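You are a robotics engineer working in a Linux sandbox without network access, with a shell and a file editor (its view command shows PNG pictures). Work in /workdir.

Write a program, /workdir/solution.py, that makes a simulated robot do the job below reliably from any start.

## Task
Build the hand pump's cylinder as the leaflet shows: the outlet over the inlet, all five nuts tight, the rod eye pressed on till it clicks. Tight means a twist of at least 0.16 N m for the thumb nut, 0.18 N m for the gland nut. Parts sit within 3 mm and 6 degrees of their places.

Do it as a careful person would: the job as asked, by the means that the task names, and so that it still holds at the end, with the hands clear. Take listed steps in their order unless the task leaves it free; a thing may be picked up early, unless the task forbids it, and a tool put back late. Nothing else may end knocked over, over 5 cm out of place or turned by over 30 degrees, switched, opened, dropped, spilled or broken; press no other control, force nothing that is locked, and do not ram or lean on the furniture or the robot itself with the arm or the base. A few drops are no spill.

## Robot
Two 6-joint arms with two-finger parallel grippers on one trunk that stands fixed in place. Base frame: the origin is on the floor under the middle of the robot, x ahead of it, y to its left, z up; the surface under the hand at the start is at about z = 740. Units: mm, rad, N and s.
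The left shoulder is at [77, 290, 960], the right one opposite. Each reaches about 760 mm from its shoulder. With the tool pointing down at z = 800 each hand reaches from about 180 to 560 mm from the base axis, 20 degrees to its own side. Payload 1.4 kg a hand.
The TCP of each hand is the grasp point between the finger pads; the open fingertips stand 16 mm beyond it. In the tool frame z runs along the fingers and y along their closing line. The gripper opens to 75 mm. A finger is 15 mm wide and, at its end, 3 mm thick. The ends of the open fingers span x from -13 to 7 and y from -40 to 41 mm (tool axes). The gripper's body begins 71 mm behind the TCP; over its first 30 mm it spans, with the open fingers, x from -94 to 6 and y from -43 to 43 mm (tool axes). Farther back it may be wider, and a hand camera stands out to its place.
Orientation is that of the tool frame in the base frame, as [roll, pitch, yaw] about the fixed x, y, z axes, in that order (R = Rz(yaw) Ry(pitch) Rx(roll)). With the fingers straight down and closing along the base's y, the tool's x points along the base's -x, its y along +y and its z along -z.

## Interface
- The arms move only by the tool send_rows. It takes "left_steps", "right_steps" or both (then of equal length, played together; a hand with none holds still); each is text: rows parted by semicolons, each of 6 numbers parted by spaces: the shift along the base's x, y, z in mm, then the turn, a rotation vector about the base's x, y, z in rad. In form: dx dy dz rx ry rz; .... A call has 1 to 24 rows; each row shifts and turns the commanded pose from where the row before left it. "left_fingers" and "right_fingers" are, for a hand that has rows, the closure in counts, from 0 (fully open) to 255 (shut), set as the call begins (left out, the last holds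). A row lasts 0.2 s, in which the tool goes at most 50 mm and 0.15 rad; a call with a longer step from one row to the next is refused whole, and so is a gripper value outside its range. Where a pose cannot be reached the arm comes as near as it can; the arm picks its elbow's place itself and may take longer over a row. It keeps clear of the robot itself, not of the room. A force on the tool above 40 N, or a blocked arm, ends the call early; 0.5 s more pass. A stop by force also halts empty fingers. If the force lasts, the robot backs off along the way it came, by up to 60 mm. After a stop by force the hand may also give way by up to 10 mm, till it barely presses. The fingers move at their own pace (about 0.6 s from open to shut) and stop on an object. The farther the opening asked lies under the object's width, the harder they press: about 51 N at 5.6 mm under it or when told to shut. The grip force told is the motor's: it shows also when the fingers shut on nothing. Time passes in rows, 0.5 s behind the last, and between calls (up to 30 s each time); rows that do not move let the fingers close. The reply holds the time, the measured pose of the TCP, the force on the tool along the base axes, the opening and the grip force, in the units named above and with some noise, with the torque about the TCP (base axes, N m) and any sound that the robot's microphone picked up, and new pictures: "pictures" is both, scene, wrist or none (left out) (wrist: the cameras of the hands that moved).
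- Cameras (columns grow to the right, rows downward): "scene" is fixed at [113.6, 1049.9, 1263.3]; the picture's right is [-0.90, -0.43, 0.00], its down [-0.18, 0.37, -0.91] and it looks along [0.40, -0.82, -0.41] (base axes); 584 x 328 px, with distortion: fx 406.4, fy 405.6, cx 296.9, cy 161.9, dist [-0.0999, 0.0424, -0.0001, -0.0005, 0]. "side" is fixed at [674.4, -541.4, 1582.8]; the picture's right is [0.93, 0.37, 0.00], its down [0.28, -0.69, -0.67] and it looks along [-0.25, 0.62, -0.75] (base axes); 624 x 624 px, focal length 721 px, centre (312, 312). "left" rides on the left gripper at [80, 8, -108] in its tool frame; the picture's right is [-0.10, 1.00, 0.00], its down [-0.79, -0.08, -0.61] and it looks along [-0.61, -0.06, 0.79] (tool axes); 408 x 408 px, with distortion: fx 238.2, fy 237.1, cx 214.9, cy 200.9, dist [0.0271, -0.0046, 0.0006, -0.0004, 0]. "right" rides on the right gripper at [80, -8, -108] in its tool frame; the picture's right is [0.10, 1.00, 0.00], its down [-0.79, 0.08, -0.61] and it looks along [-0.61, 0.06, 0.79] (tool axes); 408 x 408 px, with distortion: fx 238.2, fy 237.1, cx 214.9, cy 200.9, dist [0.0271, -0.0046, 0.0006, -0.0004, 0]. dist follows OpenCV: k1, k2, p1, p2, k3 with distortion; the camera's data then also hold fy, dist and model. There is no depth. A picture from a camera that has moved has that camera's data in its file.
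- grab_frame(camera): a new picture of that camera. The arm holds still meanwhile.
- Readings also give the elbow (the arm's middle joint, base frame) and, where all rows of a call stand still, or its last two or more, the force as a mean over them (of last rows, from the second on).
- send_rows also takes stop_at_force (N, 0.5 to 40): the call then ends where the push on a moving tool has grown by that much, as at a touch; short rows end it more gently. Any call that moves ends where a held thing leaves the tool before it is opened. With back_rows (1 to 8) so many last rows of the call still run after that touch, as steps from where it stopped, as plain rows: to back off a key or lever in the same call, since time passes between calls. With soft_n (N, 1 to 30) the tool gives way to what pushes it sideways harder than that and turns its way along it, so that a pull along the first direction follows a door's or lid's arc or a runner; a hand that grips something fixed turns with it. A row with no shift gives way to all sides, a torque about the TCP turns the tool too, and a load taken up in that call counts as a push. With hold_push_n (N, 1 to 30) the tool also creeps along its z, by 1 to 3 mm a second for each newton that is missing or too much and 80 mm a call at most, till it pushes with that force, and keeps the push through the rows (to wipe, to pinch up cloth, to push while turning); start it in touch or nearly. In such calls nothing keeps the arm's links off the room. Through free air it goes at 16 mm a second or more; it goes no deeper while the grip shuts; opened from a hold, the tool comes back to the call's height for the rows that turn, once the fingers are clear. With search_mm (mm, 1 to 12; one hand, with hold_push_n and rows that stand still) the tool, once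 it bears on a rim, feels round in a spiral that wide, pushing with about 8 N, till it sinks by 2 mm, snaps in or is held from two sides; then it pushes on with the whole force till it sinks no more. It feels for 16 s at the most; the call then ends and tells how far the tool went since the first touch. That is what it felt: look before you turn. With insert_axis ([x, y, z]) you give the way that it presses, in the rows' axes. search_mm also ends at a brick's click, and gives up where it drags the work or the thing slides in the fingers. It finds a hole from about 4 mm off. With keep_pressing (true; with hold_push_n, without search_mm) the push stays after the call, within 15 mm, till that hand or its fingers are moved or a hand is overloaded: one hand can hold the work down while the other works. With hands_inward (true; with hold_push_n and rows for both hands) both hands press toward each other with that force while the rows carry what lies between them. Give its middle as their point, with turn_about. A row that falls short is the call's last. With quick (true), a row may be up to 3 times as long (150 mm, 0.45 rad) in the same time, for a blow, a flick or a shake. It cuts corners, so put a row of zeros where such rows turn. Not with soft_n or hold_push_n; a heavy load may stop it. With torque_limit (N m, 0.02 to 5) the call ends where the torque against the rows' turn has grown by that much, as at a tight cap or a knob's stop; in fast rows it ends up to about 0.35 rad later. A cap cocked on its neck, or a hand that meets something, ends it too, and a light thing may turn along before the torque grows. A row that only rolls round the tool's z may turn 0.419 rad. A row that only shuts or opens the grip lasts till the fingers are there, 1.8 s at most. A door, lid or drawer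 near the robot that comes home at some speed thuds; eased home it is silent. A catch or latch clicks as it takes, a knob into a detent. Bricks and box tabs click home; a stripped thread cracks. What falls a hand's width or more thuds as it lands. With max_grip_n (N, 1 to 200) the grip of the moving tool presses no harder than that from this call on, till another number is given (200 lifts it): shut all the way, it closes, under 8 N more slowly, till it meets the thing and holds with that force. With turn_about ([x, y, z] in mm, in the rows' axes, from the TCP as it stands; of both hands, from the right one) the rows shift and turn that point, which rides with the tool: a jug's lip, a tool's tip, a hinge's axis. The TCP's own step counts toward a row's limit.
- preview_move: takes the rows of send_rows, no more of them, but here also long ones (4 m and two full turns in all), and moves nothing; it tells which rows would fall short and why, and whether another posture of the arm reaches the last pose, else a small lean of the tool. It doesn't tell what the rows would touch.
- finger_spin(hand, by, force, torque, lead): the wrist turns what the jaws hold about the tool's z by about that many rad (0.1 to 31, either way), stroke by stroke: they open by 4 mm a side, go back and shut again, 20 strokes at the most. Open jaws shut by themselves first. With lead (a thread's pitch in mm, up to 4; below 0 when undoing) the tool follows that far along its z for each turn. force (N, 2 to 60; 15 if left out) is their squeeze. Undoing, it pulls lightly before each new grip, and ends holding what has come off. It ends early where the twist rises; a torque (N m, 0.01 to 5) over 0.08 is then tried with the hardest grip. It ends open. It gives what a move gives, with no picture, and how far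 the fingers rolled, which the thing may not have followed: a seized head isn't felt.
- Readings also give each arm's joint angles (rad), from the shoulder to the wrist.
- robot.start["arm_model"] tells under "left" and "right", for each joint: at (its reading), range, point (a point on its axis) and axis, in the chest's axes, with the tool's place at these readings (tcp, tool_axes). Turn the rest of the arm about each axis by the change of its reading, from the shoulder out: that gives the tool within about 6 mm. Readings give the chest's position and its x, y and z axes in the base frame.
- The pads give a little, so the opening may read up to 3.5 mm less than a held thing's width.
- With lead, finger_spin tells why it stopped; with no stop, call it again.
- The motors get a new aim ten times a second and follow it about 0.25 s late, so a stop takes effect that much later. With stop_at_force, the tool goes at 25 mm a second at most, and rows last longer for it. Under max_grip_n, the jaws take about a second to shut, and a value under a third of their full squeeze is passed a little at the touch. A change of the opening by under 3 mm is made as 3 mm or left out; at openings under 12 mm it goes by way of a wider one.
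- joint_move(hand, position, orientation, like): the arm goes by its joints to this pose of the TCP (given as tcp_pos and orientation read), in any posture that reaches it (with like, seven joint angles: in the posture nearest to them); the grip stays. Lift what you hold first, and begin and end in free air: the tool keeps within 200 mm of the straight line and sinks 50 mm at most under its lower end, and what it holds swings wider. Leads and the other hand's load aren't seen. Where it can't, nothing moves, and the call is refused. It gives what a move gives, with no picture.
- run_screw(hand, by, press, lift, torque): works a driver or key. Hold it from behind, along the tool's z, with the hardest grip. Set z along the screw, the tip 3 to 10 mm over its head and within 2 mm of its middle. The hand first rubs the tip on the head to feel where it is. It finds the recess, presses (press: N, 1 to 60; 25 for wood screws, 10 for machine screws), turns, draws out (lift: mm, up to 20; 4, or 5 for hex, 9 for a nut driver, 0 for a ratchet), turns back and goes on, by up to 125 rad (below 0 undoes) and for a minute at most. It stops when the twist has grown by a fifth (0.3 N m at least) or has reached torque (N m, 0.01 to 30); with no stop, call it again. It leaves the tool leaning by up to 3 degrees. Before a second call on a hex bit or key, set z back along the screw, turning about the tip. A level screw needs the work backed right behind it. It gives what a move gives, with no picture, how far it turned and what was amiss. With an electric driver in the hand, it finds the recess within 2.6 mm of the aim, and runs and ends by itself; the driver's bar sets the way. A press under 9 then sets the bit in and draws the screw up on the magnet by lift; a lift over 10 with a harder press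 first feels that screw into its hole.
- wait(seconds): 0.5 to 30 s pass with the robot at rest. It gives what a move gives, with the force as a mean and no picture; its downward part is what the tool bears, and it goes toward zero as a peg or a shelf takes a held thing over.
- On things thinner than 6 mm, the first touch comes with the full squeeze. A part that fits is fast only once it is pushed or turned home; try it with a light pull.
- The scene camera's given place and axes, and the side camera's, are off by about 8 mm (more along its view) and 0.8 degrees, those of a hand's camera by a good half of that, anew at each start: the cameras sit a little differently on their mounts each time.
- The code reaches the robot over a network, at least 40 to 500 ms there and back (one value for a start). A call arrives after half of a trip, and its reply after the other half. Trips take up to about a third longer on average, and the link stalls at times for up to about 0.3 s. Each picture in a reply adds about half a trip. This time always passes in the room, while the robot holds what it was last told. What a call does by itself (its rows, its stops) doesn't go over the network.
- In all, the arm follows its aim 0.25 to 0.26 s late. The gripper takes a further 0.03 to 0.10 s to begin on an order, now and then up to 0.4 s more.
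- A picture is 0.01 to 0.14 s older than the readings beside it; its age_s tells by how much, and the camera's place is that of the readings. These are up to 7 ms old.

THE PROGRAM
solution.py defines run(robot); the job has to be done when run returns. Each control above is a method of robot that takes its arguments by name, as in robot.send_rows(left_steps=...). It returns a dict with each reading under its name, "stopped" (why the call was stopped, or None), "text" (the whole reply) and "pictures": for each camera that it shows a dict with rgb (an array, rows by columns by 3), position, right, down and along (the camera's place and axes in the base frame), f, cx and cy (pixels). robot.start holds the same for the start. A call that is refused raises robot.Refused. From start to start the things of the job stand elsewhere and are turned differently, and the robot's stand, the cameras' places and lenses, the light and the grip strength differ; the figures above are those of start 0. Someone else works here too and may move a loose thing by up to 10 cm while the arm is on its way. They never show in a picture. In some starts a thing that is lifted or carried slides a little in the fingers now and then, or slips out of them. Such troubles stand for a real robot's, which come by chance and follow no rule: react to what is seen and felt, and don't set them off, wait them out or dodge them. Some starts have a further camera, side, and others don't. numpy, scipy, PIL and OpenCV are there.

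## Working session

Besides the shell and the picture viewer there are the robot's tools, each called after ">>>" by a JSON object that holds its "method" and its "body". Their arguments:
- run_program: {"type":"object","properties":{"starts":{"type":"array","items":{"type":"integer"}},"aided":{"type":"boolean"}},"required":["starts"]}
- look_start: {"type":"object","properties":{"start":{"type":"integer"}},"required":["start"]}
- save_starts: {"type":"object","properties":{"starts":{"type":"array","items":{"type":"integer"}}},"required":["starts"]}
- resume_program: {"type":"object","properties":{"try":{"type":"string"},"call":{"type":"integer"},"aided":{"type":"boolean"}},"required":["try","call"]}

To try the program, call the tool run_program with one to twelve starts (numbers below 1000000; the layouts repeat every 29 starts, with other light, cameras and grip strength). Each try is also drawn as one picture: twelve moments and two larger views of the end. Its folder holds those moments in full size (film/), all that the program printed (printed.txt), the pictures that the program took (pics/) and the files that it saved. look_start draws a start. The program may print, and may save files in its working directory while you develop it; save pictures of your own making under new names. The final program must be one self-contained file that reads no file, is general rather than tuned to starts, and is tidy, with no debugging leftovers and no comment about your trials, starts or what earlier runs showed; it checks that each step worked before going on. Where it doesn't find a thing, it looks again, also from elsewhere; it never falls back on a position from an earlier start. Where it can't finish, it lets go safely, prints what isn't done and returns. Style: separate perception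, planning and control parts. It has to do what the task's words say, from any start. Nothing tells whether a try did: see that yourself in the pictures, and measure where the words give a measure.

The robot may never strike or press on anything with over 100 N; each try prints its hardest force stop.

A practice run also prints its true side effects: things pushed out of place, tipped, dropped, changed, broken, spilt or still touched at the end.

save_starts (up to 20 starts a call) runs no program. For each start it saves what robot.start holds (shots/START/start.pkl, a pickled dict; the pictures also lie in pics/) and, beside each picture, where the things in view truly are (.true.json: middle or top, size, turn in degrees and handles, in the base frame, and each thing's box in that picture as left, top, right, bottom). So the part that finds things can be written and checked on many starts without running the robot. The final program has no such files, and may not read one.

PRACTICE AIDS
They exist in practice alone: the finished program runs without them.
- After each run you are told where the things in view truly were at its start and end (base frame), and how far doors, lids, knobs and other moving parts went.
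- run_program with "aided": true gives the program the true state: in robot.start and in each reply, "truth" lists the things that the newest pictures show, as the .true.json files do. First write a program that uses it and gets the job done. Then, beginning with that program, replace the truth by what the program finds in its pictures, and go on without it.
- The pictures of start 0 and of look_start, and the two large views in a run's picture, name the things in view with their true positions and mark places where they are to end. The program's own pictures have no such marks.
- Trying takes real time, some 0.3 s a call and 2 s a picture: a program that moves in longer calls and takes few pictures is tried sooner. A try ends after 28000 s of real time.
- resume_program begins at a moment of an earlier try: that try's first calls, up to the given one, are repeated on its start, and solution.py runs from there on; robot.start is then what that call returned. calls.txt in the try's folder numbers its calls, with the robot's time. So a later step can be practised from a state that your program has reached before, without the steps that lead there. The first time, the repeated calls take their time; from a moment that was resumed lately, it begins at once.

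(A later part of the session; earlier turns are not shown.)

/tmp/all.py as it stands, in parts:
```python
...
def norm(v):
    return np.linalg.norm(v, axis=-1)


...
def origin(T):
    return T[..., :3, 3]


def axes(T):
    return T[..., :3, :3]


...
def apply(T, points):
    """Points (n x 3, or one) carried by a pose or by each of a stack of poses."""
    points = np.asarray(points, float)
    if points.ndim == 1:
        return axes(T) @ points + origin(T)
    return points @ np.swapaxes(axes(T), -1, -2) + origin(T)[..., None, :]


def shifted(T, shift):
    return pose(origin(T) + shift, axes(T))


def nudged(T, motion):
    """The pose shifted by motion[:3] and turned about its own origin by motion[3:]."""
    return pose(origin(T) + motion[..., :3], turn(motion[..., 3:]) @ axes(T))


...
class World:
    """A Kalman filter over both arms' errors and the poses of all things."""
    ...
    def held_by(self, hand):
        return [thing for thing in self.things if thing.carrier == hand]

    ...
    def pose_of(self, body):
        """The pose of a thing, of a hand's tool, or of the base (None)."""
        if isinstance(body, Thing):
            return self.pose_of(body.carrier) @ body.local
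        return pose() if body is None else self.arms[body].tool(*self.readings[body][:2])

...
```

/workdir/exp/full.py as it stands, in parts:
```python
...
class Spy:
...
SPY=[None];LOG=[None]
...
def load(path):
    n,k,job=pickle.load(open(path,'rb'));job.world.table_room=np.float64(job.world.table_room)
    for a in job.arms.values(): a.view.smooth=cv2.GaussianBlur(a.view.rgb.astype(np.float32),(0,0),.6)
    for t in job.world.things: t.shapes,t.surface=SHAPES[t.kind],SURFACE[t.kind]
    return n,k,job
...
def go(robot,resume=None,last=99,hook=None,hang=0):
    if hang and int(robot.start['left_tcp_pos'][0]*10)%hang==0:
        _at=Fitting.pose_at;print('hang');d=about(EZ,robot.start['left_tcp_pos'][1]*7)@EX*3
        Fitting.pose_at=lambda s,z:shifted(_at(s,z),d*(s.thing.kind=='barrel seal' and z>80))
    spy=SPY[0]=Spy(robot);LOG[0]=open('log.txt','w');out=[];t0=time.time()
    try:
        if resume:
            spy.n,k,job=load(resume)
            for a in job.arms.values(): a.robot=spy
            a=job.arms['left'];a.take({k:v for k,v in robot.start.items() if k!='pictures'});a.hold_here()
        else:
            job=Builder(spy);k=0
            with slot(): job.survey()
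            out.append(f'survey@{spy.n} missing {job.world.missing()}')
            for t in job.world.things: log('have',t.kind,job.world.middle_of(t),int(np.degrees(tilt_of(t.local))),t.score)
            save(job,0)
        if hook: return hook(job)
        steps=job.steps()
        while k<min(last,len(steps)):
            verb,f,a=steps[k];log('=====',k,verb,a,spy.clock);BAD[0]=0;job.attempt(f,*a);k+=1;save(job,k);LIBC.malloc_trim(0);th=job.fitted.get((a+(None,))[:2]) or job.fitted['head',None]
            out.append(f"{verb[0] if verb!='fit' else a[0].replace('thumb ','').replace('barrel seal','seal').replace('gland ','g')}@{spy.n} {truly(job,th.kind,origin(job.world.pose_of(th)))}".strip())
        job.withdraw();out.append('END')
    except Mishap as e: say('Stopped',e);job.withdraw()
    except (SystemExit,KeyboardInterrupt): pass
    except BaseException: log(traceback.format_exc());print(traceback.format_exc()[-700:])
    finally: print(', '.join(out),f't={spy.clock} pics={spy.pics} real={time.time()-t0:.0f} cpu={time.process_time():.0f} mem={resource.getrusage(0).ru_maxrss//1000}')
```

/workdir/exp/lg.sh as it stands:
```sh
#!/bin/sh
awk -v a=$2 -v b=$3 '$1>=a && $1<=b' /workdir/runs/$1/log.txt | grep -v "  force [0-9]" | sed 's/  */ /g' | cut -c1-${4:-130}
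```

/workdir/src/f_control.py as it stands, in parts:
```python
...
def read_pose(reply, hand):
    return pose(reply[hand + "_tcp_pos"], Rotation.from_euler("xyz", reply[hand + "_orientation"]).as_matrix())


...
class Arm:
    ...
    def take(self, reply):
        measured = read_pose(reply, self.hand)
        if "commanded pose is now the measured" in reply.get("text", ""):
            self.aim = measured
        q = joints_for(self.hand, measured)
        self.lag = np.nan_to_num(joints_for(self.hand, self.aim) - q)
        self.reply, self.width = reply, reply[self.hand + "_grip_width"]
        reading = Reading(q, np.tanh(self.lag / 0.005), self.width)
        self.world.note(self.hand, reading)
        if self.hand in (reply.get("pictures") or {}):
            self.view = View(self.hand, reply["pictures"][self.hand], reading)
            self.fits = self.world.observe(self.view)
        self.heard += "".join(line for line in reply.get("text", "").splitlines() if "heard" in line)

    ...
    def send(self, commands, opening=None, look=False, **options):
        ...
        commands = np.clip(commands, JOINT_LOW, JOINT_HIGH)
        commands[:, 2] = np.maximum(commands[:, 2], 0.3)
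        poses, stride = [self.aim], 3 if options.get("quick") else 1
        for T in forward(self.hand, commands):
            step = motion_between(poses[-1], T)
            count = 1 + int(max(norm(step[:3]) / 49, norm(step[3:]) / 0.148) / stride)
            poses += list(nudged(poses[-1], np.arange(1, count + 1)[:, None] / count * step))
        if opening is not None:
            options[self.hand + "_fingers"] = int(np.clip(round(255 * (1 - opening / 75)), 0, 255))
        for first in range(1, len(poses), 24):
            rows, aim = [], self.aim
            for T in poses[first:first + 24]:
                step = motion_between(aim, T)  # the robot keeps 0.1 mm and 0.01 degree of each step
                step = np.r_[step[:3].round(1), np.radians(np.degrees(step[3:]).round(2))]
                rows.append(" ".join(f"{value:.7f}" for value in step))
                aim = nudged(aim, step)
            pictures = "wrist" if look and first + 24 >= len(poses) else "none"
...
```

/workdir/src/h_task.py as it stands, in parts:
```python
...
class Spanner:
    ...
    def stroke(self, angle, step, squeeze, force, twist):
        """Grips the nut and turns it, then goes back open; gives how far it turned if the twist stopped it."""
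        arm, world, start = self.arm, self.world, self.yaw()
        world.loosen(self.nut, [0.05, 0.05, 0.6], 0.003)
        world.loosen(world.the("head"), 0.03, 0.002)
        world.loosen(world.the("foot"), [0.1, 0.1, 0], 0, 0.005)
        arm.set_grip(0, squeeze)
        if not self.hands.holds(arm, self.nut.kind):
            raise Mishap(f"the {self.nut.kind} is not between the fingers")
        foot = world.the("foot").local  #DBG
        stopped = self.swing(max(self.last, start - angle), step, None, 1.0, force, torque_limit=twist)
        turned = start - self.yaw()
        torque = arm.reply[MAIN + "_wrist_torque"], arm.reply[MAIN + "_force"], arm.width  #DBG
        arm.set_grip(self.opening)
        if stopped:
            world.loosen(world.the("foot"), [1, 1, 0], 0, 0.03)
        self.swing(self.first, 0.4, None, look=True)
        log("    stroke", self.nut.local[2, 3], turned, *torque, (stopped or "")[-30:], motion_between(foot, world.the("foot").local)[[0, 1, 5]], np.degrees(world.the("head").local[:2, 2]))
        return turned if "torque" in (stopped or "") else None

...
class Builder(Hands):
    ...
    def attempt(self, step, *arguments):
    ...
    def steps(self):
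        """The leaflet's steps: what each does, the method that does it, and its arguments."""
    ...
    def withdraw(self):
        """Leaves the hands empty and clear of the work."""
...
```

```bash
cd /workdir/exp; cat > mock.py <<'E'
"""runs all steps on a blind ideal robot, to catch errors of code"""
import full,lib,sys
from full import *
class Fake:
    Refused=KeyError
    def __init__(s,job): s.job=job;s.T={h:a.aim for h,a in job.arms.items()};s.w={h:75. for h in SIDE};s.start={};s.rows=0
    def reply(s,stop=None):
        o={'text':'','stopped':stop,'clock':s.rows*.2}
        for h in SIDE: o.update({h+'_tcp_pos':origin(s.T[h]),h+'_orientation':Rotation.from_matrix(axes(s.T[h])).as_euler('xyz'),h+'_grip_width':s.w[h],h+'_force':[0,0,0],h+'_wrist_torque':[0,0,0]})
        return o
    def send_rows(s,**k):
        W=s.job.world;stop=None
        for h in SIDE:
            for r in k.get(h+'_steps','').split(';'):
                if r: s.T[h]=nudged(s.T[h],np.array(r.split(),float));s.rows+=1
            if h+'_fingers' in k:
                s.w[h]=75*(1-k[h+'_fingers']/255)
                if s.w[h]==0:
                    tip=apply(W.pose_of(h),10*EZ);t=min((t for t in W.things if t.kind in GRIPS),key=lambda t:abs(norm(apply(W.pose_of(t),GRIPS[t.kind].point[2]*EZ)-tip)-{'foot':48,'barrel seal':25}.get(t.kind,0)));s.w[h]=GRIPS[t.kind].width;s.t=t
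        if 'torque_limit' in k:
            if s.t.local[2,3]>W.the('head').local[2,3]+NUT_SEATS[s.t.kind]: s.t.local=shifted(s.t.local,-.9*EZ)
            else: stop='the torque grew';s.T['left']=s.last
        s.last=s.T['left'];s.rows+=4
        o=s.reply(stop)
        if stop: o['text']='commanded pose is now the measured'
        if any(t.kind=='eye' and W.pose_of(t)[2,3]<935 and W.pose_of(t)[2,3]>925 for t in W.held_by('left')): o['text']='heard: click'
        return o
n,k,job=load(sys.argv[1]);W=job.world
if len(W.arms['left'].values)==36:
    N=World(MOUNTS);N.readings,N.fixtures,N.table_room,N.pegs=W.readings,W.fixtures,W.table_room,W.pegs
    for h in SIDE: N.arms[h].values[:36]=W.arms[h].values;job.arms[h].world=N;job.arms[h].model=N.arms[h]
    for t in W.things: N.add(t.kind,t.local,1,.01)
    job.world=job.planner.world=job.finder.world=N;job.strictness=1
spy=SPY[0]=Spy(Fake(job));LOG[0]=open('/tmp/mocklog.txt','w');Arm.sees=lambda s,t:True;lib.load_friction=lambda h,q:0*q;lib.STIFFNESS=STIFFNESS*1e3;World.choose=lambda *a:None
for a in job.arms.values(): a.robot=spy;a.lead*=0
for verb,f,a in job.steps()[k:]:
    job.attempt(f,*a);print(verb,a[0],spy.n,int(spy.clock),end='; ')
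job.withdraw()
E
OMP_NUM_THREADS=1 python3 mock.py ../runs/033_start0/ck_62.pkl
```

```text
Traceback (most recent call last):
  File "/workdir/exp/mock.py", line 37, in <module>
    job.attempt(f,*a);print(verb,a[0],spy.n,int(spy.clock),end='; ')
    ~~~~~~~~~~~^^^^^^
  File "/workdir/src/h_task.py", line 308, in attempt
    self.place_foot()
    ~~~~~~~~~~~~~~~^^
  File "/workdir/src/h_task.py", line 328, in place_foot
    self.close_on(foot, grasp)
    ~~~~~~~~~~~~~^^^^^^^^^^^^^
  File "/workdir/src/g_hands.py", line 188, in close_on
    miss = self.descend(arm, goal, 22, 1.6, 5, look=arm.joints()[2] < 1.1)
  File "/workdir/src/g_hands.py", line 164, in descend
    or arm.line(shifted(goal(), bias), 6.0, look=look))
       ~~~~~~~~^^^^^^^^^^^^^^^^^^^^^^^^^^^^^^^^^^^^^^^
  File "/workdir/src/f_control.py", line 151, in line
    return self.drive(paced(self.hand, self.straight(T), speed), **options)
           ~~~~~~~~~~^^^^^^^^^^^^^^^^^^^^^^^^^^^^^^^^^^^^^^^^^^^^^^^^^^^^^^
  File "/workdir/src/f_control.py", line 131, in drive
    stopped = self.send(np.vstack([commands] + [commands[-1:]] * look), look=look, **options)
                                               ~~~~~~~~~~~~~~~~^~~~~~
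TypeError: can't multiply sequence by non-int of type 'numpy.bool'
```

```bash
cd /workdir/exp; sed -i 's/\[commands\[-1:\]\] \* look)/[commands[-1:]] * int(look))/' ../src/f_control.py; OMP_NUM_THREADS=1 python3 mock.py ../runs/033_start0/ck_62.pkl 2>&1 | tail -12
```

```text
    stopped = self.swing(max(self.last, start - angle), step, None, 1.0, force, torque_limit=twist)
  File "/workdir/src/h_task.py", line 210, in swing
    return arm.send(np.vstack([joints_for(MAIN, arm.aim), commands]), opening, quick=step > 0.14, **options)
           ~~~~~~~~^^^^^^^^^^^^^^^^^^^^^^^^^^^^^^^^^^^^^^^^^^^^^^^^^^^^^^^^^^^^^^^^^^^^^^^^^^^^^^^^^^^^^^^^^
  File "/workdir/src/f_control.py", line 95, in send
    reply = self.robot.send_rows(**{self.hand + "_steps": ";".join(rows)}, pictures=pictures, **options)
  File "/workdir/exp/full.py", line 10, in call
    o=f(**k);s.n+=1;s.clock=o.get('clock',s.clock);s.pics+=len(o.get('pictures') or {})
  File "/workdir/exp/mock.py", line 21, in send_rows
    if s.t.local[2,3]>W.the('head').local[2,3]+NUT_SEATS[s.t.kind]: s.t.local=shifted(s.t.local,-.9*EZ)
                                               ~~~~~~~~~^^^^^^^^^^
KeyError: 'gland seal'
```

```bash
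cd /workdir/exp; sed -i "s/for t in W.things if t.kind in GRIPS)/for t in W.things if t.kind in GRIPS and ('nut' in t.kind or not isinstance(t.carrier,Thing)))/" mock.py; OMP_NUM_THREADS=1 python3 mock.py ../runs/033_start0/ck_62.pkl 2>&1 | tail -12; cat ../solution.py
```

```text
[16] the foot is not where it was.
fit ball 33 66; fit barrel seal 63 131; fit barrel 79 162; fit piston 101 205; fit disc 122 244; fit head 147 290; fit thumb nut 168 334; run down thumb nut 184 366; fit thumb nut 200 396; run down thumb nut 213 424; fit thumb nut 244 485; [254] the thumb nut is not between the fingers.
run down thumb nut 263 522; fit thumb nut 294 584; run down thumb nut 307 611; [346] the thumb nut is not between the fingers.
[377] the thumb nut is not between the fingers.
tighten thumb nut 459 921; fit gland seal 482 963; fit gland nut 512 1023; run down gland nut 529 1060; tighten gland nut 560 1122; fit buffer 594 1190; fit eye 625 1257; import sys
sys.path.insert(0,'/workdir/exp')
from full import *
def run(robot):
    go(robot,hang=3)
```

>>> {"method": "run_program", "body": {"starts": [0,1,2,3,4,5,6,7,8,9], "aided": true}}

```text
start 0: the program ran to its end; ended at 1428 s after 561 calls; force stops 0; side effects: none; picture: runs/035_start0/film.png
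truly, at the start (base frame, mm): valve ball middle [638.0, 112.0, 749.0], turned -70.0 degrees; barrel seal middle [531.0, -42.0, 762.0], turned 0.0 degrees; clear barrel middle [494.0, 402.0, 797.0], turned -146.0 degrees; pump piston middle [616.0, 47.0, 821.0], turned -174.0 degrees; valve disc middle [532.0, -127.0, 762.0], turned 0.0 degrees; cylinder head middle [338.0, 382.0, 757.0], turned 146.0 degrees; gland seal middle [471.0, -27.0, 762.0], turned 0.0 degrees; rubber buffer middle [706.0, -151.0, 745.0], turned 75.0 degrees; thumb nut middle [353.0, -60.0, 747.0], turned -4.0 degrees; thumb nut middle [345.0, -239.0, 747.0], turned -176.0 degrees; thumb nut middle [482.0, -219.0, 759.0], turned 160.0 degrees; thumb nut middle [357.0, 100.0, 747.0], turned -175.0 degrees; gland nut middle [415.0, -265.0, 748.0], turned 58.0 degrees; rod eye middle [401.0, -175.0, 761.0], turned 140.0 degrees; cylinder foot middle [494.0, 121.0, 824.0], turned -90.0 degrees; parts board middle [472.0, -112.0, 752.0], turned -90.0 degrees
truly, at the end (base frame, mm): valve ball middle [377.0, 208.0, 772.0], turned -90.0 degrees; barrel seal middle [364.0, 203.0, 780.0], turned 41.0 degrees; clear barrel middle [408.0, 582.0, 767.0], turned -49.0 degrees; pump piston middle [616.0, 47.0, 821.0], turned -174.0 degrees; valve disc middle [532.0, -127.0, 762.0], turned 0.0 degrees; cylinder head middle [338.0, 382.0, 757.0], turned 146.0 degrees; gland seal middle [471.0, -27.0, 762.0], turned 0.0 degrees; rubber buffer middle [706.0, -151.0, 745.0], turned 75.0 degrees; thumb nut middle [353.0, -60.0, 747.0], turned -4.0 degrees; thumb nut middle [345.0, -239.0, 747.0], turned -176.0 degrees; thumb nut middle [482.0, -219.0, 759.0], turned 160.0 degrees; thumb nut middle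 [357.0, 100.0, 747.0], turned -175.0 degrees; gland nut middle [415.0, -265.0, 748.0], turned 58.0 degrees; rod eye middle [400.0, -176.0, 761.0], turned -130.0 degrees; pump leaflet middle [714.0, 497.0, 873.0], turned -77.0 degrees; cylinder foot middle [377.0, 196.0, 824.0], turned -86.0 degrees
hang
[95] the ball cannot be reached as it seemed.
[252] the barrel does not go on.
[353] the barrel does not go on.
[425] the barrel does not go on.
[556] the barrel does not go on.
[561] the barrel is to be looked for where it was put.
survey@63 missing [], ball@113 z17, seal@167 z22 tilt32 t=1427.3 pics=308 real=2084 cpu=186 mem=369

start 1: the program ran to its end; ended at 578 s after 212 calls; force stops 0; side effects: pump flap is still touched; picture: runs/035_start1/film.png
truly, at the start (base frame, mm): valve ball middle [265.0, -294.0, 749.0], turned 142.0 degrees; barrel seal middle [460.0, -147.0, 762.0], turned -34.0 degrees; clear barrel middle [649.0, 147.0, 797.0], turned -151.0 degrees; pump piston middle [715.0, 352.0, 821.0], turned 44.0 degrees; valve disc middle [414.0, -219.0, 762.0], turned -34.0 degrees; cylinder head middle [484.0, 187.0, 757.0], turned 26.0 degrees; gland seal middle [419.0, -101.0, 762.0], turned -34.0 degrees; rubber buffer middle [310.0, 1.0, 745.0], turned -111.0 degrees; thumb nut middle [321.0, -322.0, 747.0], turned -63.0 degrees; thumb nut middle [426.0, -360.0, 747.0], turned -167.0 degrees; thumb nut middle [526.0, -268.0, 747.0], turned -68.0 degrees; thumb nut middle [259.0, -118.0, 747.0], turned 68.0 degrees; gland nut middle [463.0, -289.0, 748.0], turned 33.0 degrees; rod eye middle [237.0, -180.0, 749.0], turned -42.0 degrees; parts board middle [373.0, -173.0, 752.0], turned -124.0 degrees; cylinder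 foot middle [520.0, 9.0, 824.0], turned -124.0 degrees
truly, at the end (base frame, mm): valve ball middle [332.0, 65.0, 772.0], turned -132.0 degrees; barrel seal middle [332.0, 65.0, 765.0], turned -24.0 degrees; clear barrel middle [332.0, 66.0, 825.0], turned 176.0 degrees; pump piston middle [331.0, 66.0, 865.0], turned -1.0 degrees; valve disc middle [415.0, -221.0, 793.0], turned -35.0 degrees; cylinder head middle [484.0, 187.0, 757.0], turned 26.0 degrees; gland seal middle [421.0, -103.0, 762.0], turned -35.0 degrees; rubber buffer middle [348.0, -111.0, 757.0], turned -133.0 degrees; thumb nut middle [321.0, -322.0, 747.0], turned -63.0 degrees; thumb nut middle [426.0, -360.0, 747.0], turned -167.0 degrees; thumb nut middle [526.0, -268.0, 747.0], turned -68.0 degrees; thumb nut middle [259.0, -118.0, 747.0], turned 68.0 degrees; gland nut middle [463.0, -289.0, 748.0], turned 33.0 degrees; rod eye middle [237.0, -180.0, 749.0], turned -42.0 degrees; parts board middle [375.0, -174.0, 752.0], turned -125.0 degrees; cylinder foot middle [323.0, 56.0, 824.0], turned -134.0 degrees
[212] the disc cannot be placed as it is held.
[212] the disc cannot be placed as it is held.
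[212] the disc cannot be placed as it is held.
[212] the disc cannot be placed as it is held.
[212] the disc cannot be placed as it is held.
survey@53 missing [], ball@91 z16, seal@127 z33, barrel@169 z27, piston@206 z44 t=578.1 pics=122 real=1070 cpu=104 mem=369

start 2: the program ran to its end; ended at 2938 s after 1178 calls; force stops 0; side effects: pump ball on the floor; picture: runs/035_start2/film.png
truly, at the start (base frame, mm): valve ball middle [389.0, 28.0, 749.0], turned -73.0 degrees; barrel seal middle [576.0, 97.0, 762.0], turned 14.0 degrees; clear barrel middle [526.0, 435.0, 797.0], turned 45.0 degrees; pump piston middle [312.0, 577.0, 821.0], turned 157.0 degrees; valve disc middle [599.0, 15.0, 762.0], turned 14.0 degrees; cylinder head middle [384.0, 369.0, 757.0], turned 112.0 degrees; gland seal middle [515.0, 98.0, 762.0], turned 14.0 degrees; rubber buffer middle [372.0, 254.0, 745.0], turned 19.0 degrees; thumb nut middle [658.0, -38.0, 751.0], turned -120.0 degrees; thumb nut middle [407.0, 280.0, 747.0], turned -78.0 degrees; thumb nut middle [360.0, 169.0, 747.0], turned -33.0 degrees; thumb nut middle [436.0, 47.0, 759.0], turned -131.0 degrees; gland nut middle [433.0, 121.0, 755.0], turned -155.0 degrees; rod eye middle [625.0, -103.0, 749.0], turned -74.0 degrees; cylinder foot middle [501.0, 246.0, 824.0], turned -76.0 degrees; parts board middle [537.0, 16.0, 752.0], turned -76.0 degrees
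truly, at the end (base frame, mm): valve ball middle [8.0, 370.0, 9.0], turned -174.0 degrees; barrel seal middle [380.0, 366.0, 765.0], turned 58.0 degrees; clear barrel middle [379.0, 366.0, 825.0], turned 51.0 degrees; pump piston middle [379.0, 366.0, 865.0], turned 128.0 degrees; valve disc middle [379.0, 367.0, 802.0], turned 69.0 degrees; cylinder head middle [382.0, 354.0, 895.0], turned -78.0 degrees; gland seal middle [380.0, 366.0, 915.0], turned 28.0 degrees; rubber buffer middle [380.0, 366.0, 926.0], turned -50.0 degrees; thumb nut middle [354.0, 326.0, 903.0], turned -176.0 degrees; thumb nut middle [339.0, 392.0, 903.0], turned -23.0 degrees; thumb nut middle [420.0, 341.0, 903.0], turned -52.0 degrees; thumb nut middle [405.0, 407.0, 903.0], turned -98.0 degrees; gland nut middle [379.0, 366.0, 913.0], turned -148.0 degrees; rod eye middle [371.0, 78.0, 749.0], turned 149.0 degrees; parts board middle [536.0, 15.0, 752.0], turned -77.0 degrees; cylinder foot middle [382.0, 354.0, 824.0], turned -77.0 degrees
[177] no ball was found.
[232] The ball could not be seen in its place.
[1077] the lump is to be looked for where it was put.
[1101] the eye cannot be reached as it seemed.
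[1127] the eye cannot be reached as it seemed.
[1152] the eye cannot be reached as it seemed.
[1178] the eye cannot be reached as it seemed.
survey@78 missing ['ball'], ball@232 z-744, seal@272 z31, barrel@297 z27, piston@331 z44, disc@364 z60, head@415 z137, nut@434 z162, r@493 z157, nut@512 z162, r@559 z157, nut@585 z162, r@630 z157, nut@677 z162, r@718 z157, t@879 z137, gseal@931 z177 tilt2, gnut@959 z169 tilt2, r@986 z165, t@1044 z164, buffer@1066 z181 t=2937.4 pics=513 real=5140 cpu=317 mem=369

start 3: the program ran to its end; ended at 790 s after 263 calls; force stops 0; side effects: pump flap is still touched; picture: runs/035_start3/film.png
truly, at the start (base frame, mm): valve ball middle [449.0, -328.0, 761.0], turned -60.0 degrees; barrel seal middle [503.0, -134.0, 762.0], turned 9.0 degrees; clear barrel middle [726.0, -41.0, 797.0], turned 16.0 degrees; pump piston middle [407.0, 288.0, 821.0], turned -148.0 degrees; valve disc middle [518.0, -217.0, 762.0], turned 9.0 degrees; cylinder head middle [370.0, 68.0, 757.0], turned -164.0 degrees; gland seal middle [442.0, -128.0, 762.0], turned 9.0 degrees; rubber buffer middle [661.0, -19.0, 745.0], turned -58.0 degrees; thumb nut middle [528.0, -371.0, 747.0], turned -139.0 degrees; thumb nut middle [395.0, -228.0, 759.0], turned 145.0 degrees; thumb nut middle [666.0, -216.0, 747.0], turned 10.0 degrees; thumb nut middle [384.0, -44.0, 747.0], turned -5.0 degrees; gland nut middle [399.0, -105.0, 760.0], turned -76.0 degrees; rod eye middle [345.0, -180.0, 749.0], turned -12.0 degrees; parts board middle [457.0, -212.0, 752.0], turned -81.0 degrees; cylinder foot middle [511.0, 4.0, 824.0], turned -89.0 degrees
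truly, at the end (base frame, mm): valve ball middle [347.0, 158.0, 772.0], turned -3.0 degrees; barrel seal middle [348.0, 158.0, 765.0], turned 92.0 degrees; clear barrel middle [347.0, 159.0, 825.0], turned 75.0 degrees; pump piston middle [347.0, 159.0, 865.0], turned -171.0 degrees; valve disc middle [516.0, -217.0, 792.0], turned 9.0 degrees; cylinder head middle [398.0, 507.0, 757.0], turned -90.0 degrees; gland seal middle [442.0, -128.0, 762.0], turned 9.0 degrees; rubber buffer middle [617.0, 6.0, 745.0], turned -104.0 degrees; thumb nut middle [528.0, -371.0, 747.0], turned -139.0 degrees; thumb nut middle [394.0, -228.0, 759.0], turned 145.0 degrees; thumb nut middle [666.0, -216.0, 747.0], turned 10.0 degrees; thumb nut middle [384.0, -44.0, 747.0], turned -5.0 degrees; gland nut middle [399.0, -105.0, 760.0], turned -76.0 degrees; rod eye middle [345.0, -180.0, 749.0], turned -12.0 degrees; parts board middle [457.0, -212.0, 752.0], turned -81.0 degrees; cylinder foot middle [347.0, 146.0, 824.0], turned -93.0 degrees
hang
[263] the disc cannot be placed as it is held.
[263] the disc cannot be placed as it is held.
[263] the disc cannot be placed as it is held.
[263] the disc cannot be placed as it is held.
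[263] the disc cannot be placed as it is held.
survey@65 missing [], ball@128 z21, seal@152 z19 tilt31, barrel@232 z27, piston@257 z44 t=789.6 pics=155 real=1068 cpu=130 mem=370

start 4: the program ran to its end; ended at 1664 s after 840 calls; force stops 0; side effects: none; picture: runs/035_start4/film.png
truly, at the start (base frame, mm): valve ball middle [384.0, -120.0, 749.0], turned -14.0 degrees; barrel seal middle [536.0, 57.0, 762.0], turned 10.0 degrees; clear barrel middle [319.0, 309.0, 797.0], turned -166.0 degrees; pump piston middle [492.0, 474.0, 821.0], turned 106.0 degrees; valve disc middle [553.0, -26.0, 762.0], turned 10.0 degrees; cylinder head middle [344.0, 465.0, 757.0], turned -45.0 degrees; gland seal middle [474.0, 61.0, 762.0], turned 10.0 degrees; rubber buffer middle [553.0, 218.0, 745.0], turned 103.0 degrees; thumb nut middle [601.0, -164.0, 747.0], turned 8.0 degrees; thumb nut middle [534.0, -185.0, 747.0], turned -146.0 degrees; thumb nut middle [344.0, 30.0, 747.0], turned 71.0 degrees; thumb nut middle [393.0, 97.0, 747.0], turned -90.0 degrees; gland nut middle [624.0, 70.0, 748.0], turned 138.0 degrees; rod eye middle [483.0, 21.0, 761.0], turned -39.0 degrees; cylinder foot middle [470.0, 210.0, 824.0], turned -80.0 degrees; parts board middle [492.0, -22.0, 752.0], turned -80.0 degrees
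truly, at the end (base frame, mm): valve ball middle [376.0, 240.0, 772.0], turned -167.0 degrees; barrel seal middle [423.0, 270.0, 758.0], turned -105.0 degrees; clear barrel middle [375.0, 240.0, 820.0], turned -163.0 degrees; pump piston middle [375.0, 240.0, 865.0], turned 72.0 degrees; valve disc middle [374.0, 240.0, 802.0], turned 26.0 degrees; cylinder head middle [382.0, 230.0, 890.0], turned -54.0 degrees; gland seal middle [474.0, 61.0, 762.0], turned 10.0 degrees; rubber buffer middle [553.0, 218.0, 745.0], turned 103.0 degrees; thumb nut middle [601.0, -164.0, 747.0], turned 8.0 degrees; thumb nut middle [534.0, -185.0, 747.0], turned -146.0 degrees; thumb nut middle [344.0, 30.0, 747.0], turned 71.0 degrees; thumb nut middle [423.0, 232.0, 903.0], turned -60.0 degrees; gland nut middle [624.0, 70.0, 748.0], turned 138.0 degrees; rod eye middle [482.0, 21.0, 761.0], turned -129.0 degrees; cylinder foot middle [383.0, 229.0, 824.0], turned -54.0 degrees; parts board middle [491.0, -22.0, 752.0], turned -80.0 degrees
hang
[450] the thumb nut does not run down.
[578] the thumb nut does not run down.
[709] the thumb nut does not run down.
[837] the thumb nut does not run down.
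[840] the left arm was stopped on its way: out of reach.
survey@60 missing [], ball@85 z18, seal@123 z20 tilt33, barrel@217 z23, piston@246 z44, disc@270 z60, head@303 z133, nut@325 z162 t=1663.5 pics=313 real=3298 cpu=180 mem=377

start 5: the program ran to its end; ended at 2159 s after 805 calls; force stops 0; side effects: none; picture: runs/035_start5/film.png
truly, at the start (base frame, mm): valve ball middle [419.0, -120.0, 749.0], turned 61.0 degrees; barrel seal middle [501.0, -254.0, 762.0], turned -13.0 degrees; clear barrel middle [639.0, 60.0, 797.0], turned -27.0 degrees; pump piston middle [415.0, 93.0, 821.0], turned -85.0 degrees; valve disc middle [483.0, -337.0, 762.0], turned -13.0 degrees; cylinder head middle [589.0, 201.0, 757.0], turned -142.0 degrees; gland seal middle [446.0, -225.0, 762.0], turned -13.0 degrees; rubber buffer middle [289.0, -204.0, 745.0], turned 74.0 degrees; thumb nut middle [560.0, -199.0, 747.0], turned -45.0 degrees; thumb nut middle [563.0, -291.0, 747.0], turned 52.0 degrees; thumb nut middle [369.0, -136.0, 747.0], turned -136.0 degrees; thumb nut middle [346.0, -44.0, 747.0], turned -38.0 degrees; gland nut middle [579.0, -377.0, 748.0], turned 85.0 degrees; rod eye middle [333.0, -250.0, 755.0], turned -175.0 degrees; parts board middle [428.0, -308.0, 752.0], turned -103.0 degrees; cylinder foot middle [501.0, -87.0, 824.0], turned -103.0 degrees
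truly, at the end (base frame, mm): valve ball middle [373.0, 191.0, 772.0], turned 112.0 degrees; barrel seal middle [374.0, 191.0, 765.0], turned 45.0 degrees; clear barrel middle [372.0, 192.0, 825.0], turned -33.0 degrees; pump piston middle [372.0, 192.0, 865.0], turned -72.0 degrees; valve disc middle [372.0, 193.0, 802.0], turned 78.0 degrees; cylinder head middle [367.0, 181.0, 895.0], turned -117.0 degrees; gland seal middle [446.0, -225.0, 762.0], turned -13.0 degrees; rubber buffer middle [289.0, -204.0, 745.0], turned 74.0 degrees; thumb nut middle [416.0, 190.0, 908.0], turned 53.0 degrees; thumb nut middle [563.0, -291.0, 747.0], turned 52.0 degrees; thumb nut middle [358.0, 238.0, 904.0], turned 130.0 degrees; thumb nut middle [388.0, 146.0, 905.0], turned 32.0 degrees; gland nut middle [579.0, -377.0, 748.0], turned 85.0 degrees; rod eye middle [333.0, -250.0, 755.0], turned -175.0 degrees; cylinder foot middle [367.0, 181.0, 824.0], turned -117.0 degrees; parts board middle [428.0, -309.0, 752.0], turned -103.0 degrees
[260] the head cannot be reached as it seemed.
[282] the head cannot be reached as it seemed.
[304] the head cannot be reached as it seemed.
[326] the head cannot be reached as it seemed.
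[629] the thumb nut does not go on.
[720] the thumb nut does not go on.
[772] The thumb nut could not be seen in its place.
[781] the thumb nut is not between the fingers.
[787] the thumb nut is not between the fingers.
[793] the thumb nut is not between the fingers.
[799] the thumb nut is not between the fingers.
[805] the thumb nut is not between the fingers.
survey@53 missing [], ball@95 z19, seal@131 z32, barrel@175 z27, piston@200 z44, disc@239 z60, head@383 z137, nut@408 z162, r@460 z158, nut@482 z162, r@526 z157, nut@772 z154 tilt90 t=2158.4 pics=420 real=3746 cpu=219 mem=374

start 6: the program ran to its end; ended at 2944 s after 1183 calls; force stops 0; side effects: none; picture: runs/035_start6/film.png
truly, at the start (base frame, mm): valve ball middle [373.0, 29.0, 749.0], turned -102.0 degrees; barrel seal middle [504.0, -62.0, 762.0], turned 2.0 degrees; clear barrel middle [629.0, 257.0, 797.0], turned -173.0 degrees; pump piston middle [488.0, 346.0, 821.0], turned 130.0 degrees; valve disc middle [509.0, -147.0, 762.0], turned 2.0 degrees; cylinder head middle [337.0, 305.0, 757.0], turned 124.0 degrees; gland seal middle [444.0, -49.0, 762.0], turned 2.0 degrees; rubber buffer middle [425.0, 97.0, 745.0], turned -88.0 degrees; thumb nut middle [562.0, 225.0, 747.0], turned -157.0 degrees; thumb nut middle [632.0, 68.0, 747.0], turned -33.0 degrees; thumb nut middle [418.0, 146.0, 747.0], turned -157.0 degrees; thumb nut middle [338.0, 117.0, 747.0], turned 176.0 degrees; gland nut middle [409.0, 192.0, 748.0], turned 75.0 degrees; rod eye middle [645.0, -82.0, 749.0], turned 178.0 degrees; cylinder foot middle [510.0, 119.0, 824.0], turned -83.0 degrees; parts board middle [449.0, -134.0, 752.0], turned -88.0 degrees
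truly, at the end (base frame, mm): valve ball middle [401.0, 188.0, 772.0], turned -119.0 degrees; barrel seal middle [402.0, 187.0, 765.0], turned 72.0 degrees; clear barrel middle [402.0, 187.0, 825.0], turned -167.0 degrees; pump piston middle [401.0, 187.0, 865.0], turned 100.0 degrees; valve disc middle [401.0, 188.0, 802.0], turned 52.0 degrees; cylinder head middle [402.0, 175.0, 895.0], turned -85.0 degrees; gland seal middle [401.0, 187.0, 915.0], turned 29.0 degrees; rubber buffer middle [401.0, 187.0, 926.0], turned -22.0 degrees; thumb nut middle [433.0, 224.0, 903.0], turned 45.0 degrees; thumb nut middle [371.0, 150.0, 903.0], turned -34.0 degrees; thumb nut middle [365.0, 218.0, 903.0], turned -168.0 degrees; thumb nut middle [439.0, 156.0, 903.0], turned 97.0 degrees; gland nut middle [401.0, 187.0, 913.0], turned -30.0 degrees; rod eye middle [401.0, 187.0, 953.0], turned -151.0 degrees; cylinder foot middle [403.0, 175.0, 824.0], turned -85.0 degrees; parts board middle [449.0, -133.0, 752.0], turned -88.0 degrees
[1126] the lump is to be looked for where it was put.
survey@65 missing [], ball@138 z22, seal@168 z32, barrel@195 z27, piston@218 z44, disc@239 z60, head@273 z137, nut@301 z162, r@343 z158, nut@359 z162, r@399 z158, nut@419 z162, r@463 z157, nut@484 z162, r@524 z158, t@911 z137, gseal@948 z177 tilt2, gnut@984 z169, r@1007 z166, t@1090 z164, buffer@1109 z181, eye@1182 z197, END t=2943.6 pics=438 real=5551 cpu=259 mem=369

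start 7: the program ran to its end; ended at 735 s after 236 calls; force stops 0; side effects: pump flap is still touched; picture: runs/035_start7/film.png
truly, at the start (base frame, mm): valve ball middle [360.0, -228.0, 749.0], turned 23.0 degrees; barrel seal middle [553.0, -122.0, 762.0], turned 4.0 degrees; clear barrel middle [575.0, 338.0, 797.0], turned 5.0 degrees; pump piston middle [577.0, 243.0, 821.0], turned -27.0 degrees; valve disc middle [561.0, -207.0, 762.0], turned 4.0 degrees; cylinder head middle [345.0, 225.0, 757.0], turned -111.0 degrees; gland seal middle [492.0, -112.0, 762.0], turned 4.0 degrees; rubber buffer middle [420.0, -163.0, 757.0], turned 24.0 degrees; thumb nut middle [419.0, 1.0, 747.0], turned -37.0 degrees; thumb nut middle [676.0, -147.0, 747.0], turned 52.0 degrees; thumb nut middle [380.0, -100.0, 747.0], turned -177.0 degrees; thumb nut middle [631.0, -334.0, 747.0], turned 11.0 degrees; gland nut middle [517.0, -61.0, 748.0], turned -9.0 degrees; rod eye middle [370.0, -149.0, 749.0], turned 0.0 degrees; parts board middle [500.0, -197.0, 752.0], turned -86.0 degrees; cylinder foot middle [502.0, 37.0, 824.0], turned -86.0 degrees
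truly, at the end (base frame, mm): valve ball middle [357.0, 163.0, 772.0], turned 38.0 degrees; barrel seal middle [357.0, 162.0, 765.0], turned 98.0 degrees; clear barrel middle [357.0, 162.0, 825.0], turned 13.0 degrees; pump piston middle [356.0, 162.0, 865.0], turned -46.0 degrees; valve disc middle [561.0, -209.0, 793.0], turned 3.0 degrees; cylinder head middle [346.0, 311.0, 757.0], turned -90.0 degrees; gland seal middle [492.0, -112.0, 762.0], turned 4.0 degrees; rubber buffer middle [421.0, -163.0, 757.0], turned 24.0 degrees; thumb nut middle [419.0, 1.0, 747.0], turned -37.0 degrees; thumb nut middle [676.0, -147.0, 747.0], turned 52.0 degrees; thumb nut middle [380.0, -100.0, 747.0], turned -177.0 degrees; thumb nut middle [631.0, -334.0, 747.0], turned 11.0 degrees; gland nut middle [517.0, -61.0, 748.0], turned -9.0 degrees; rod eye middle [370.0, -149.0, 749.0], turned 0.0 degrees; parts board middle [501.0, -197.0, 752.0], turned -86.0 degrees; cylinder foot middle [357.0, 149.0, 824.0], turned -89.0 degrees
hang
[236] the disc cannot be placed as it is held.
[236] the disc cannot be placed as it is held.
[236] the disc cannot be placed as it is held.
[236] the disc cannot be placed as it is held.
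[236] the disc cannot be placed as it is held.
survey@53 missing [], ball@95 z19, seal@125 z18 tilt30, barrel@198 z27, piston@221 z44 t=734.3 pics=141 real=1037 cpu=119 mem=370

start 8: the program ran to its end; ended at 1049 s after 364 calls; force stops 0; side effects: pump flap is still touched; picture: runs/035_start8/film.png
truly, at the start (base frame, mm): valve ball middle [338.0, 38.0, 749.0], turned 146.0 degrees; barrel seal middle [515.0, -46.0, 762.0], turned -2.0 degrees; clear barrel middle [423.0, 320.0, 797.0], turned 148.0 degrees; pump piston middle [267.0, 297.0, 821.0], turned -71.0 degrees; valve disc middle [514.0, -131.0, 762.0], turned -2.0 degrees; cylinder head middle [350.0, 436.0, 757.0], turned 160.0 degrees; gland seal middle [455.0, -29.0, 762.0], turned -2.0 degrees; rubber buffer middle [713.0, -111.0, 745.0], turned 78.0 degrees; thumb nut middle [428.0, 17.0, 747.0], turned -21.0 degrees; thumb nut middle [602.0, 35.0, 747.0], turned -10.0 degrees; thumb nut middle [334.0, 120.0, 747.0], turned 74.0 degrees; thumb nut middle [534.0, 17.0, 747.0], turned 137.0 degrees; gland nut middle [321.0, 178.0, 748.0], turned -31.0 degrees; rod eye middle [379.0, 1.0, 761.0], turned -21.0 degrees; cylinder foot middle [474.0, 157.0, 824.0], turned -76.0 degrees; parts board middle [454.0, -114.0, 752.0], turned -92.0 degrees
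truly, at the end (base frame, mm): valve ball middle [373.0, 208.0, 772.0], turned 164.0 degrees; barrel seal middle [375.0, 208.0, 765.0], turned 79.0 degrees; clear barrel middle [374.0, 208.0, 825.0], turned 146.0 degrees; pump piston middle [373.0, 208.0, 865.0], turned -71.0 degrees; valve disc middle [513.0, -131.0, 792.0], turned -2.0 degrees; cylinder head middle [350.0, 436.0, 757.0], turned 160.0 degrees; gland seal middle [456.0, -30.0, 762.0], turned -2.0 degrees; rubber buffer middle [713.0, -111.0, 745.0], turned 78.0 degrees; thumb nut middle [428.0, 17.0, 747.0], turned -21.0 degrees; thumb nut middle [602.0, 35.0, 747.0], turned -10.0 degrees; thumb nut middle [334.0, 120.0, 747.0], turned 74.0 degrees; thumb nut middle [534.0, 17.0, 747.0], turned 137.0 degrees; gland nut middle [304.0, 68.0, 748.0], turned 18.0 degrees; rod eye middle [379.0, 0.0, 761.0], turned -111.0 degrees; parts board middle [455.0, -115.0, 752.0], turned -92.0 degrees; cylinder foot middle [378.0, 196.0, 824.0], turned -73.0 degrees
[325] the piston does not go down.
[364] the disc cannot be placed as it is held.
[364] the disc cannot be placed as it is held.
[364] the disc cannot be placed as it is held.
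[364] the disc cannot be placed as it is held.
[364] the disc cannot be placed as it is held.
survey@62 missing [], ball@97 z22, seal@124 z21 tilt27, barrel@255 z27, piston@358 z44 t=1049.0 pics=242 real=1868 cpu=159 mem=369

start 9: the program ran to its end; ended at 802 s after 316 calls; force stops 2, the hardest at 42 N; side effects: pump ball on the floor; pump flap is still touched; picture: runs/035_start9/film.png
truly, at the start (base frame, mm): valve ball middle [617.0, 97.0, 749.0], turned -1.0 degrees; barrel seal middle [504.0, 69.0, 762.0], turned 15.0 degrees; clear barrel middle [422.0, 414.0, 797.0], turned -37.0 degrees; pump piston middle [527.0, 463.0, 821.0], turned -40.0 degrees; valve disc middle [528.0, -13.0, 762.0], turned 15.0 degrees; cylinder head middle [284.0, 406.0, 757.0], turned -89.0 degrees; gland seal middle [442.0, 68.0, 762.0], turned 15.0 degrees; rubber buffer middle [456.0, 152.0, 745.0], turned -75.0 degrees; thumb nut middle [281.0, 300.0, 747.0], turned -142.0 degrees; thumb nut middle [383.0, 156.0, 747.0], turned -36.0 degrees; thumb nut middle [668.0, -3.0, 747.0], turned 64.0 degrees; thumb nut middle [622.0, -132.0, 747.0], turned 30.0 degrees; gland nut middle [397.0, 327.0, 748.0], turned -35.0 degrees; rod eye middle [564.0, 194.0, 749.0], turned -81.0 degrees; cylinder foot middle [469.0, 246.0, 824.0], turned -76.0 degrees; parts board middle [466.0, -14.0, 752.0], turned -75.0 degrees
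truly, at the end (base frame, mm): valve ball middle [349.0, 1082.0, 9.0], turned -14.0 degrees; barrel seal middle [402.0, 270.0, 765.0], turned 64.0 degrees; clear barrel middle [401.0, 270.0, 825.0], turned -41.0 degrees; pump piston middle [401.0, 269.0, 865.0], turned -64.0 degrees; valve disc middle [399.0, 270.0, 964.0], turned 41.0 degrees; cylinder head middle [284.0, 406.0, 757.0], turned -89.0 degrees; gland seal middle [442.0, 68.0, 762.0], turned 15.0 degrees; rubber buffer middle [456.0, 152.0, 745.0], turned -75.0 degrees; thumb nut middle [281.0, 300.0, 747.0], turned -142.0 degrees; thumb nut middle [383.0, 156.0, 747.0], turned -36.0 degrees; thumb nut middle [668.0, -3.0, 747.0], turned 64.0 degrees; thumb nut middle [622.0, -132.0, 747.0], turned 30.0 degrees; gland nut middle [402.0, 22.0, 760.0], turned -49.0 degrees; rod eye middle [564.0, 194.0, 749.0], turned -81.0 degrees; cylinder foot middle [404.0, 258.0, 824.0], turned -75.0 degrees; parts board middle [466.0, -14.0, 752.0], turned -75.0 degrees
[59] the left arm was stopped on its way: stopped in row 22 (left hand): the force on the tool passed its limit at 42 N (the readings are from after the stop); the commanded pose is now the measured one.
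[65] the left arm was stopped on its way down: stopped in row 3 (left hand): the force on the tool passed its limit at 40 N (the readings are from after the stop); the commanded pose is now the measured one.
[116] The ball could not be seen in its place.
[316] the disc does not go on.
[316] the disc cannot be placed as it is held.
[316] the disc cannot be placed as it is held.
[316] the disc cannot be placed as it is held.
[316] the disc cannot be placed as it is held.
survey@57 missing [], ball@116 z-744, seal@160 z30 tilt6, barrel@189 z28, piston@239 z44 t=802.0 pics=177 real=1422 cpu=142 mem=369
```

```bash
cd /workdir/exp; sort -n /tmp/mem.txt | tail -1; ./lg.sh 035_start6 1150 1183 135; ./lg.sh 035_start6 524 911 170 | grep "stroke" | awk '{print $1,$3,$4,$7,$11,($12=="pose"||$12~/[a-z]/)?"STOP":""}' | tr '\n' '|' | cut -c1-1900
```

```text
2787 1196
1150 held ((0.59), (6.7), 80) [-1.6 -0.02 -0.24 -0.01 0. -0. ] 16.8
1154 miss [-3.85 -1.4 -0. ] -1.52
1157 miss [-2.96 -1.88 -0. ] -1.82
1160 miss [-1.43 3.17 -0. ] -1.51
1163 miss [ 1.43 1.51 -0. ] -1.67
1166 miss [ 0.68 0.62 -0. ] -2.71
1167 line [ 0.28 -1.07 200.43] [0.5 0.4] [-0.3, -0.7, 1.2] 16.8 
1168 press [ 0.41 -1.36 197.86] [-0.2 -0.5] [1.2, -0.1, 4.5] 16.8 
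1169 press [ 0.52 -1.19 197.32] [-0.4 -0.6] [2.0, 0.2, 5.7] 16.8 
1170 press [ 0.47 -0.84 196.57] [-0.4 -0.3] [0.5, 0.0, 10.2] 16.8 
1171 [1171] heard: snap
1171 press [ 0.4 -0.81 195.42] [-0.4 -0.3] [0.5, 0.3, 12.4] 16.8 
1172 press [ 0.21 -0.63 195.39] [-0.6 -0.6] [-1.1, 0.7, 13.7] 16.8 
1173 press [ 0.51 -0.84 195.49] [-0.5 -0.5] [-0.5, -1.5, 16.2] 16.8 
1174 press [ 0.39 -0.66 195.23] [-0.5 -0.5] [-0.4, -0.8, 21.3] 16.8 
1175 press [ 0.14 -0.59 194.71] [-0.4 -0. ] [0.2, 0.5, 24.0] 16.8 
1176 press [ 0.95 -0.74 190.85] [-0.4 0. ] [-0.2, 1.0, 27.4] 16.8 
1177 press [ 0.29 0.51 192.74] [-0.6 -0.8] [-1.1, 1.4, 27.8] 16.8 
1178 press [ -0.32 0.73 192.86] [-0.3 -0.5] [-1.7, 0.0, 31.3] 16.8 
1179 press [ -0.08 0.27 193.61] [-0.2 -0.7] [-0.7, 0.5, 33.3] 16.8 
1179 heard heard: snap
1182 moved foot [ 6.33 -2.29 0.76 0. -0. -0.04] 0.38 2.61 0.53
1182 released ((0.45), (10.0), 77) [ 0.53 -0.34 190.36]
534 158.71 2.29 0.07] 21.9 |539 158.16 2.3 0.07] 21.9 |548 158.21 2.29 0.05] 21.6 |552 157.83 2.29 0.05] 21.9 |561 158.03 2.29 0.07] 21.9 |565 157.64 2.29 0.1] 21.6 |577 157.97 2.29 0.11] 21.6 |581 157.61 2.29 0.06] 21.9 |590 158.01 2.29 0.03] 21.4 |595 157.76 2.29 0.06] 21.6 |604 157.29 2.28 0.08] 22.1 |608 157.21 1.59 -0.14] 21.6 STOP|617 157.33 2.0 -0.09] 21.4 STOP|626 157.26 2.26 0.2] 21.6 |630 157.27 0.16 -0.11] 21.9 STOP|645 157.56 2.25 0.22] 22.1 |649 157.44 0.08 -0.16] 21.6 STOP|661 156.72 1.38 -0.12] 21.9 STOP|676 157.09 1.17 -0.22] 21.4 STOP|685 156.65 0.76 -0.13] 21.6 STOP|697 157.21 0.08 -0.14] 21.9 STOP|706 156.6 0.27 -0.16] 21.6 STOP|715 156.56 0.15 -0.1] 21.6 STOP|724 157.21 0.53 -0.21] 21.4 STOP|733 157.3 0.07 -0.2] 21.6 STOP|745 156.69 0.27 -0.09] 21.6 STOP|754 156.4 0.11 -0.2] 21.6 STOP|763 157.04 0.7 -0.16] 21.6 STOP|775 157.04 0.1 -0.13] 21.6 STOP|787 156.35 2.26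 0.4] 22.1 |791 156.43 0.44 -0.08] 21.6 STOP|800 156.05 0.09 -0.25] 21.6 STOP|815 156.73 0.14 -0.21] 21.6 STOP|827 156.76 2.26 0.38] 21.6 |831 156.76 0.05 -0.26] 21.4 STOP|846 156.1 0.71 -0.06] 22.3 STOP|858 156.06 1.1 -0.19] 21.6 STOP|867 155.16 0.16 -0.16] 21.6 STOP|879 156.17 0.14 -0.07] 21.6 STOP|894 156.12 0.06 -0.14] 21.6 STOP|909 155.86 0.11 -0.16] 21.9 STOP|
```

```bash
cd /workdir/exp; ./lg.sh 035_start1 206 212 150 | head -8; ./lg.sh 035_start9 57 116 150 | grep -v " miss " | head -24; ./lg.sh 035_start2 0 232 150 | grep -i "ball" | cut -c1-130 | head -12
```

```text
 206 released ((0.69), (1.6), 59) [-0.26 -0.02 43.85]
 206 ===== 4 fit ('disc',) 561.8
 206 move disc right [ 4.22 20. 0.12] from [ 414.53 -218.28 760.19] 0 to [478. 48. 740.]
 208 hover disc ((0.8), (0.5), 84)
 210 miss [ 0.09 -0.16 -0.97]
 211 width 36.2
 212 held ((0.81), (1.6), 83) [-0.72 -0.02 -0.27 -0. 0. 0. ] 36.2
 212 !! the disc cannot be placed as it is held.
 57 spot [660. 0. 752.] [('thumb nut', (0.73), 0), ('thumb nut', (0.55), 178), ('thumb nut', (0.37), 84)]
 57 have board [460.31 -10.43 745.75] 0 1.0
 57 have foot [457.32 261.61 822.92] 0 0.49
 57 have head [274.11 420.43 754.57] 0 0.46
 57 have piston [516.88 467.21 821.12] 0 0.47
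 57 have barrel [412.56 417.46 797.01] 0 0.23
 57 have thumb nut [376.14 158.98 746.99] 0 0.73
 57 have thumb nut [272.16 302.82 746.68] 0 0.73
 57 have buffer [448.53 155.9 744.98] 0 0.75
 57 have gland seal [435.37 71.36 762.5 ] 0 0.73
 57 have eye [556.27 198.04 748.42] 89 0.55
 57 have barrel seal [497.09 72.86 762.6 ] 0 0.85
 57 have gland nut [387.26 329.42 748.47] 0 0.58
 57 have disc [522.01 -8.4 762.58] 0 0.79
 57 have thumb nut [ 617.5 -126.77 746.99] 0 0.75
 57 have ball [610.33 102.86 749.26] 0 0.47
 57 have thumb nut [660.66 2.81 747.05] 0 0.73
 57 ===== 0 fit ('ball',) 228.5
 57 site [388. 270. 740.] ['gland nut']
 57 move gland nut left [ 2.96 38. 0.87] from [387.26 329.42 739.97] 0 to [394. 24. 752.]
 58 [58] stopped in row 22 (left hand): the force on the tool passed its limit at 42 N (the readings are from after the stop); the commanded pose is n
 59 !! the left arm was stopped on its way: stopped in row 22 (left hand): the force on the tool passed its limit at 42 N (the readings are from after
 59 site [388. 270. 740.] ['gland nut']
 59 move gland nut left [ 2.96 38. 0.87] from [387.28 329.44 739.98] 0 to [394. 24. 752.]
 36 spot [374. 246. 752.] [('buffer', (0.78), 1), ('ball', (0.32), 0), ('buffer', (0.3), 96)]
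 42 spot [386. 20. 752.] [('ball', (0.33), 0), ('gland nut', (0.28), 162), ('gland nut', (0.24), 89)]
 62 spot [456. 344. 752.] [('ball', (0.1), 0), ('gland nut', (0.1), 5), ('gland nut', (0.05), 84)]
 64 spot [386. 412. 752.] [('gland nut', (0.28), 13), ('gland nut', (0.24), 92), ('ball', (0.18), 0)]
 67 spot [450. -16. 752.] [('ball', (0.06), 0), ('gland nut', (0.04), 43), ('gland nut', (0.04), 83)]
 68 spot [338. 332. 752.] [('gland nut', (0.18), 76), ('ball', (0.11), 0), ('gland nut', (0.11), 6)]
 70 spot [282. 352. 752.] [('ball', (0.08), 0), ('gland nut', (0.04), 6), ('gland nut', (0.03), 178)]
 76 spot [442. 238. 752.] [('gland nut', (0.28), 86), ('gland nut', (0.24), 17), ('ball', (0.2), 0)]
 78 spot [348. 306. 752.] [('gland nut', (0.26), 86), ('ball', (0.22), 0), ('gland nut', (0.18), 2)]
 78 ===== 0 fit ('ball',) 354.3
 146 spot [388. 22. 752.] [('ball', (0.24), 1), ('gland nut', (0.23), 86), ('gland nut', (0.23), 171)]
 151 spot [418. 598. 752.] [('gland nut', (0.33), 90), ('gland nut', (0.09), 2), ('ball', (0.08), 0)]
```

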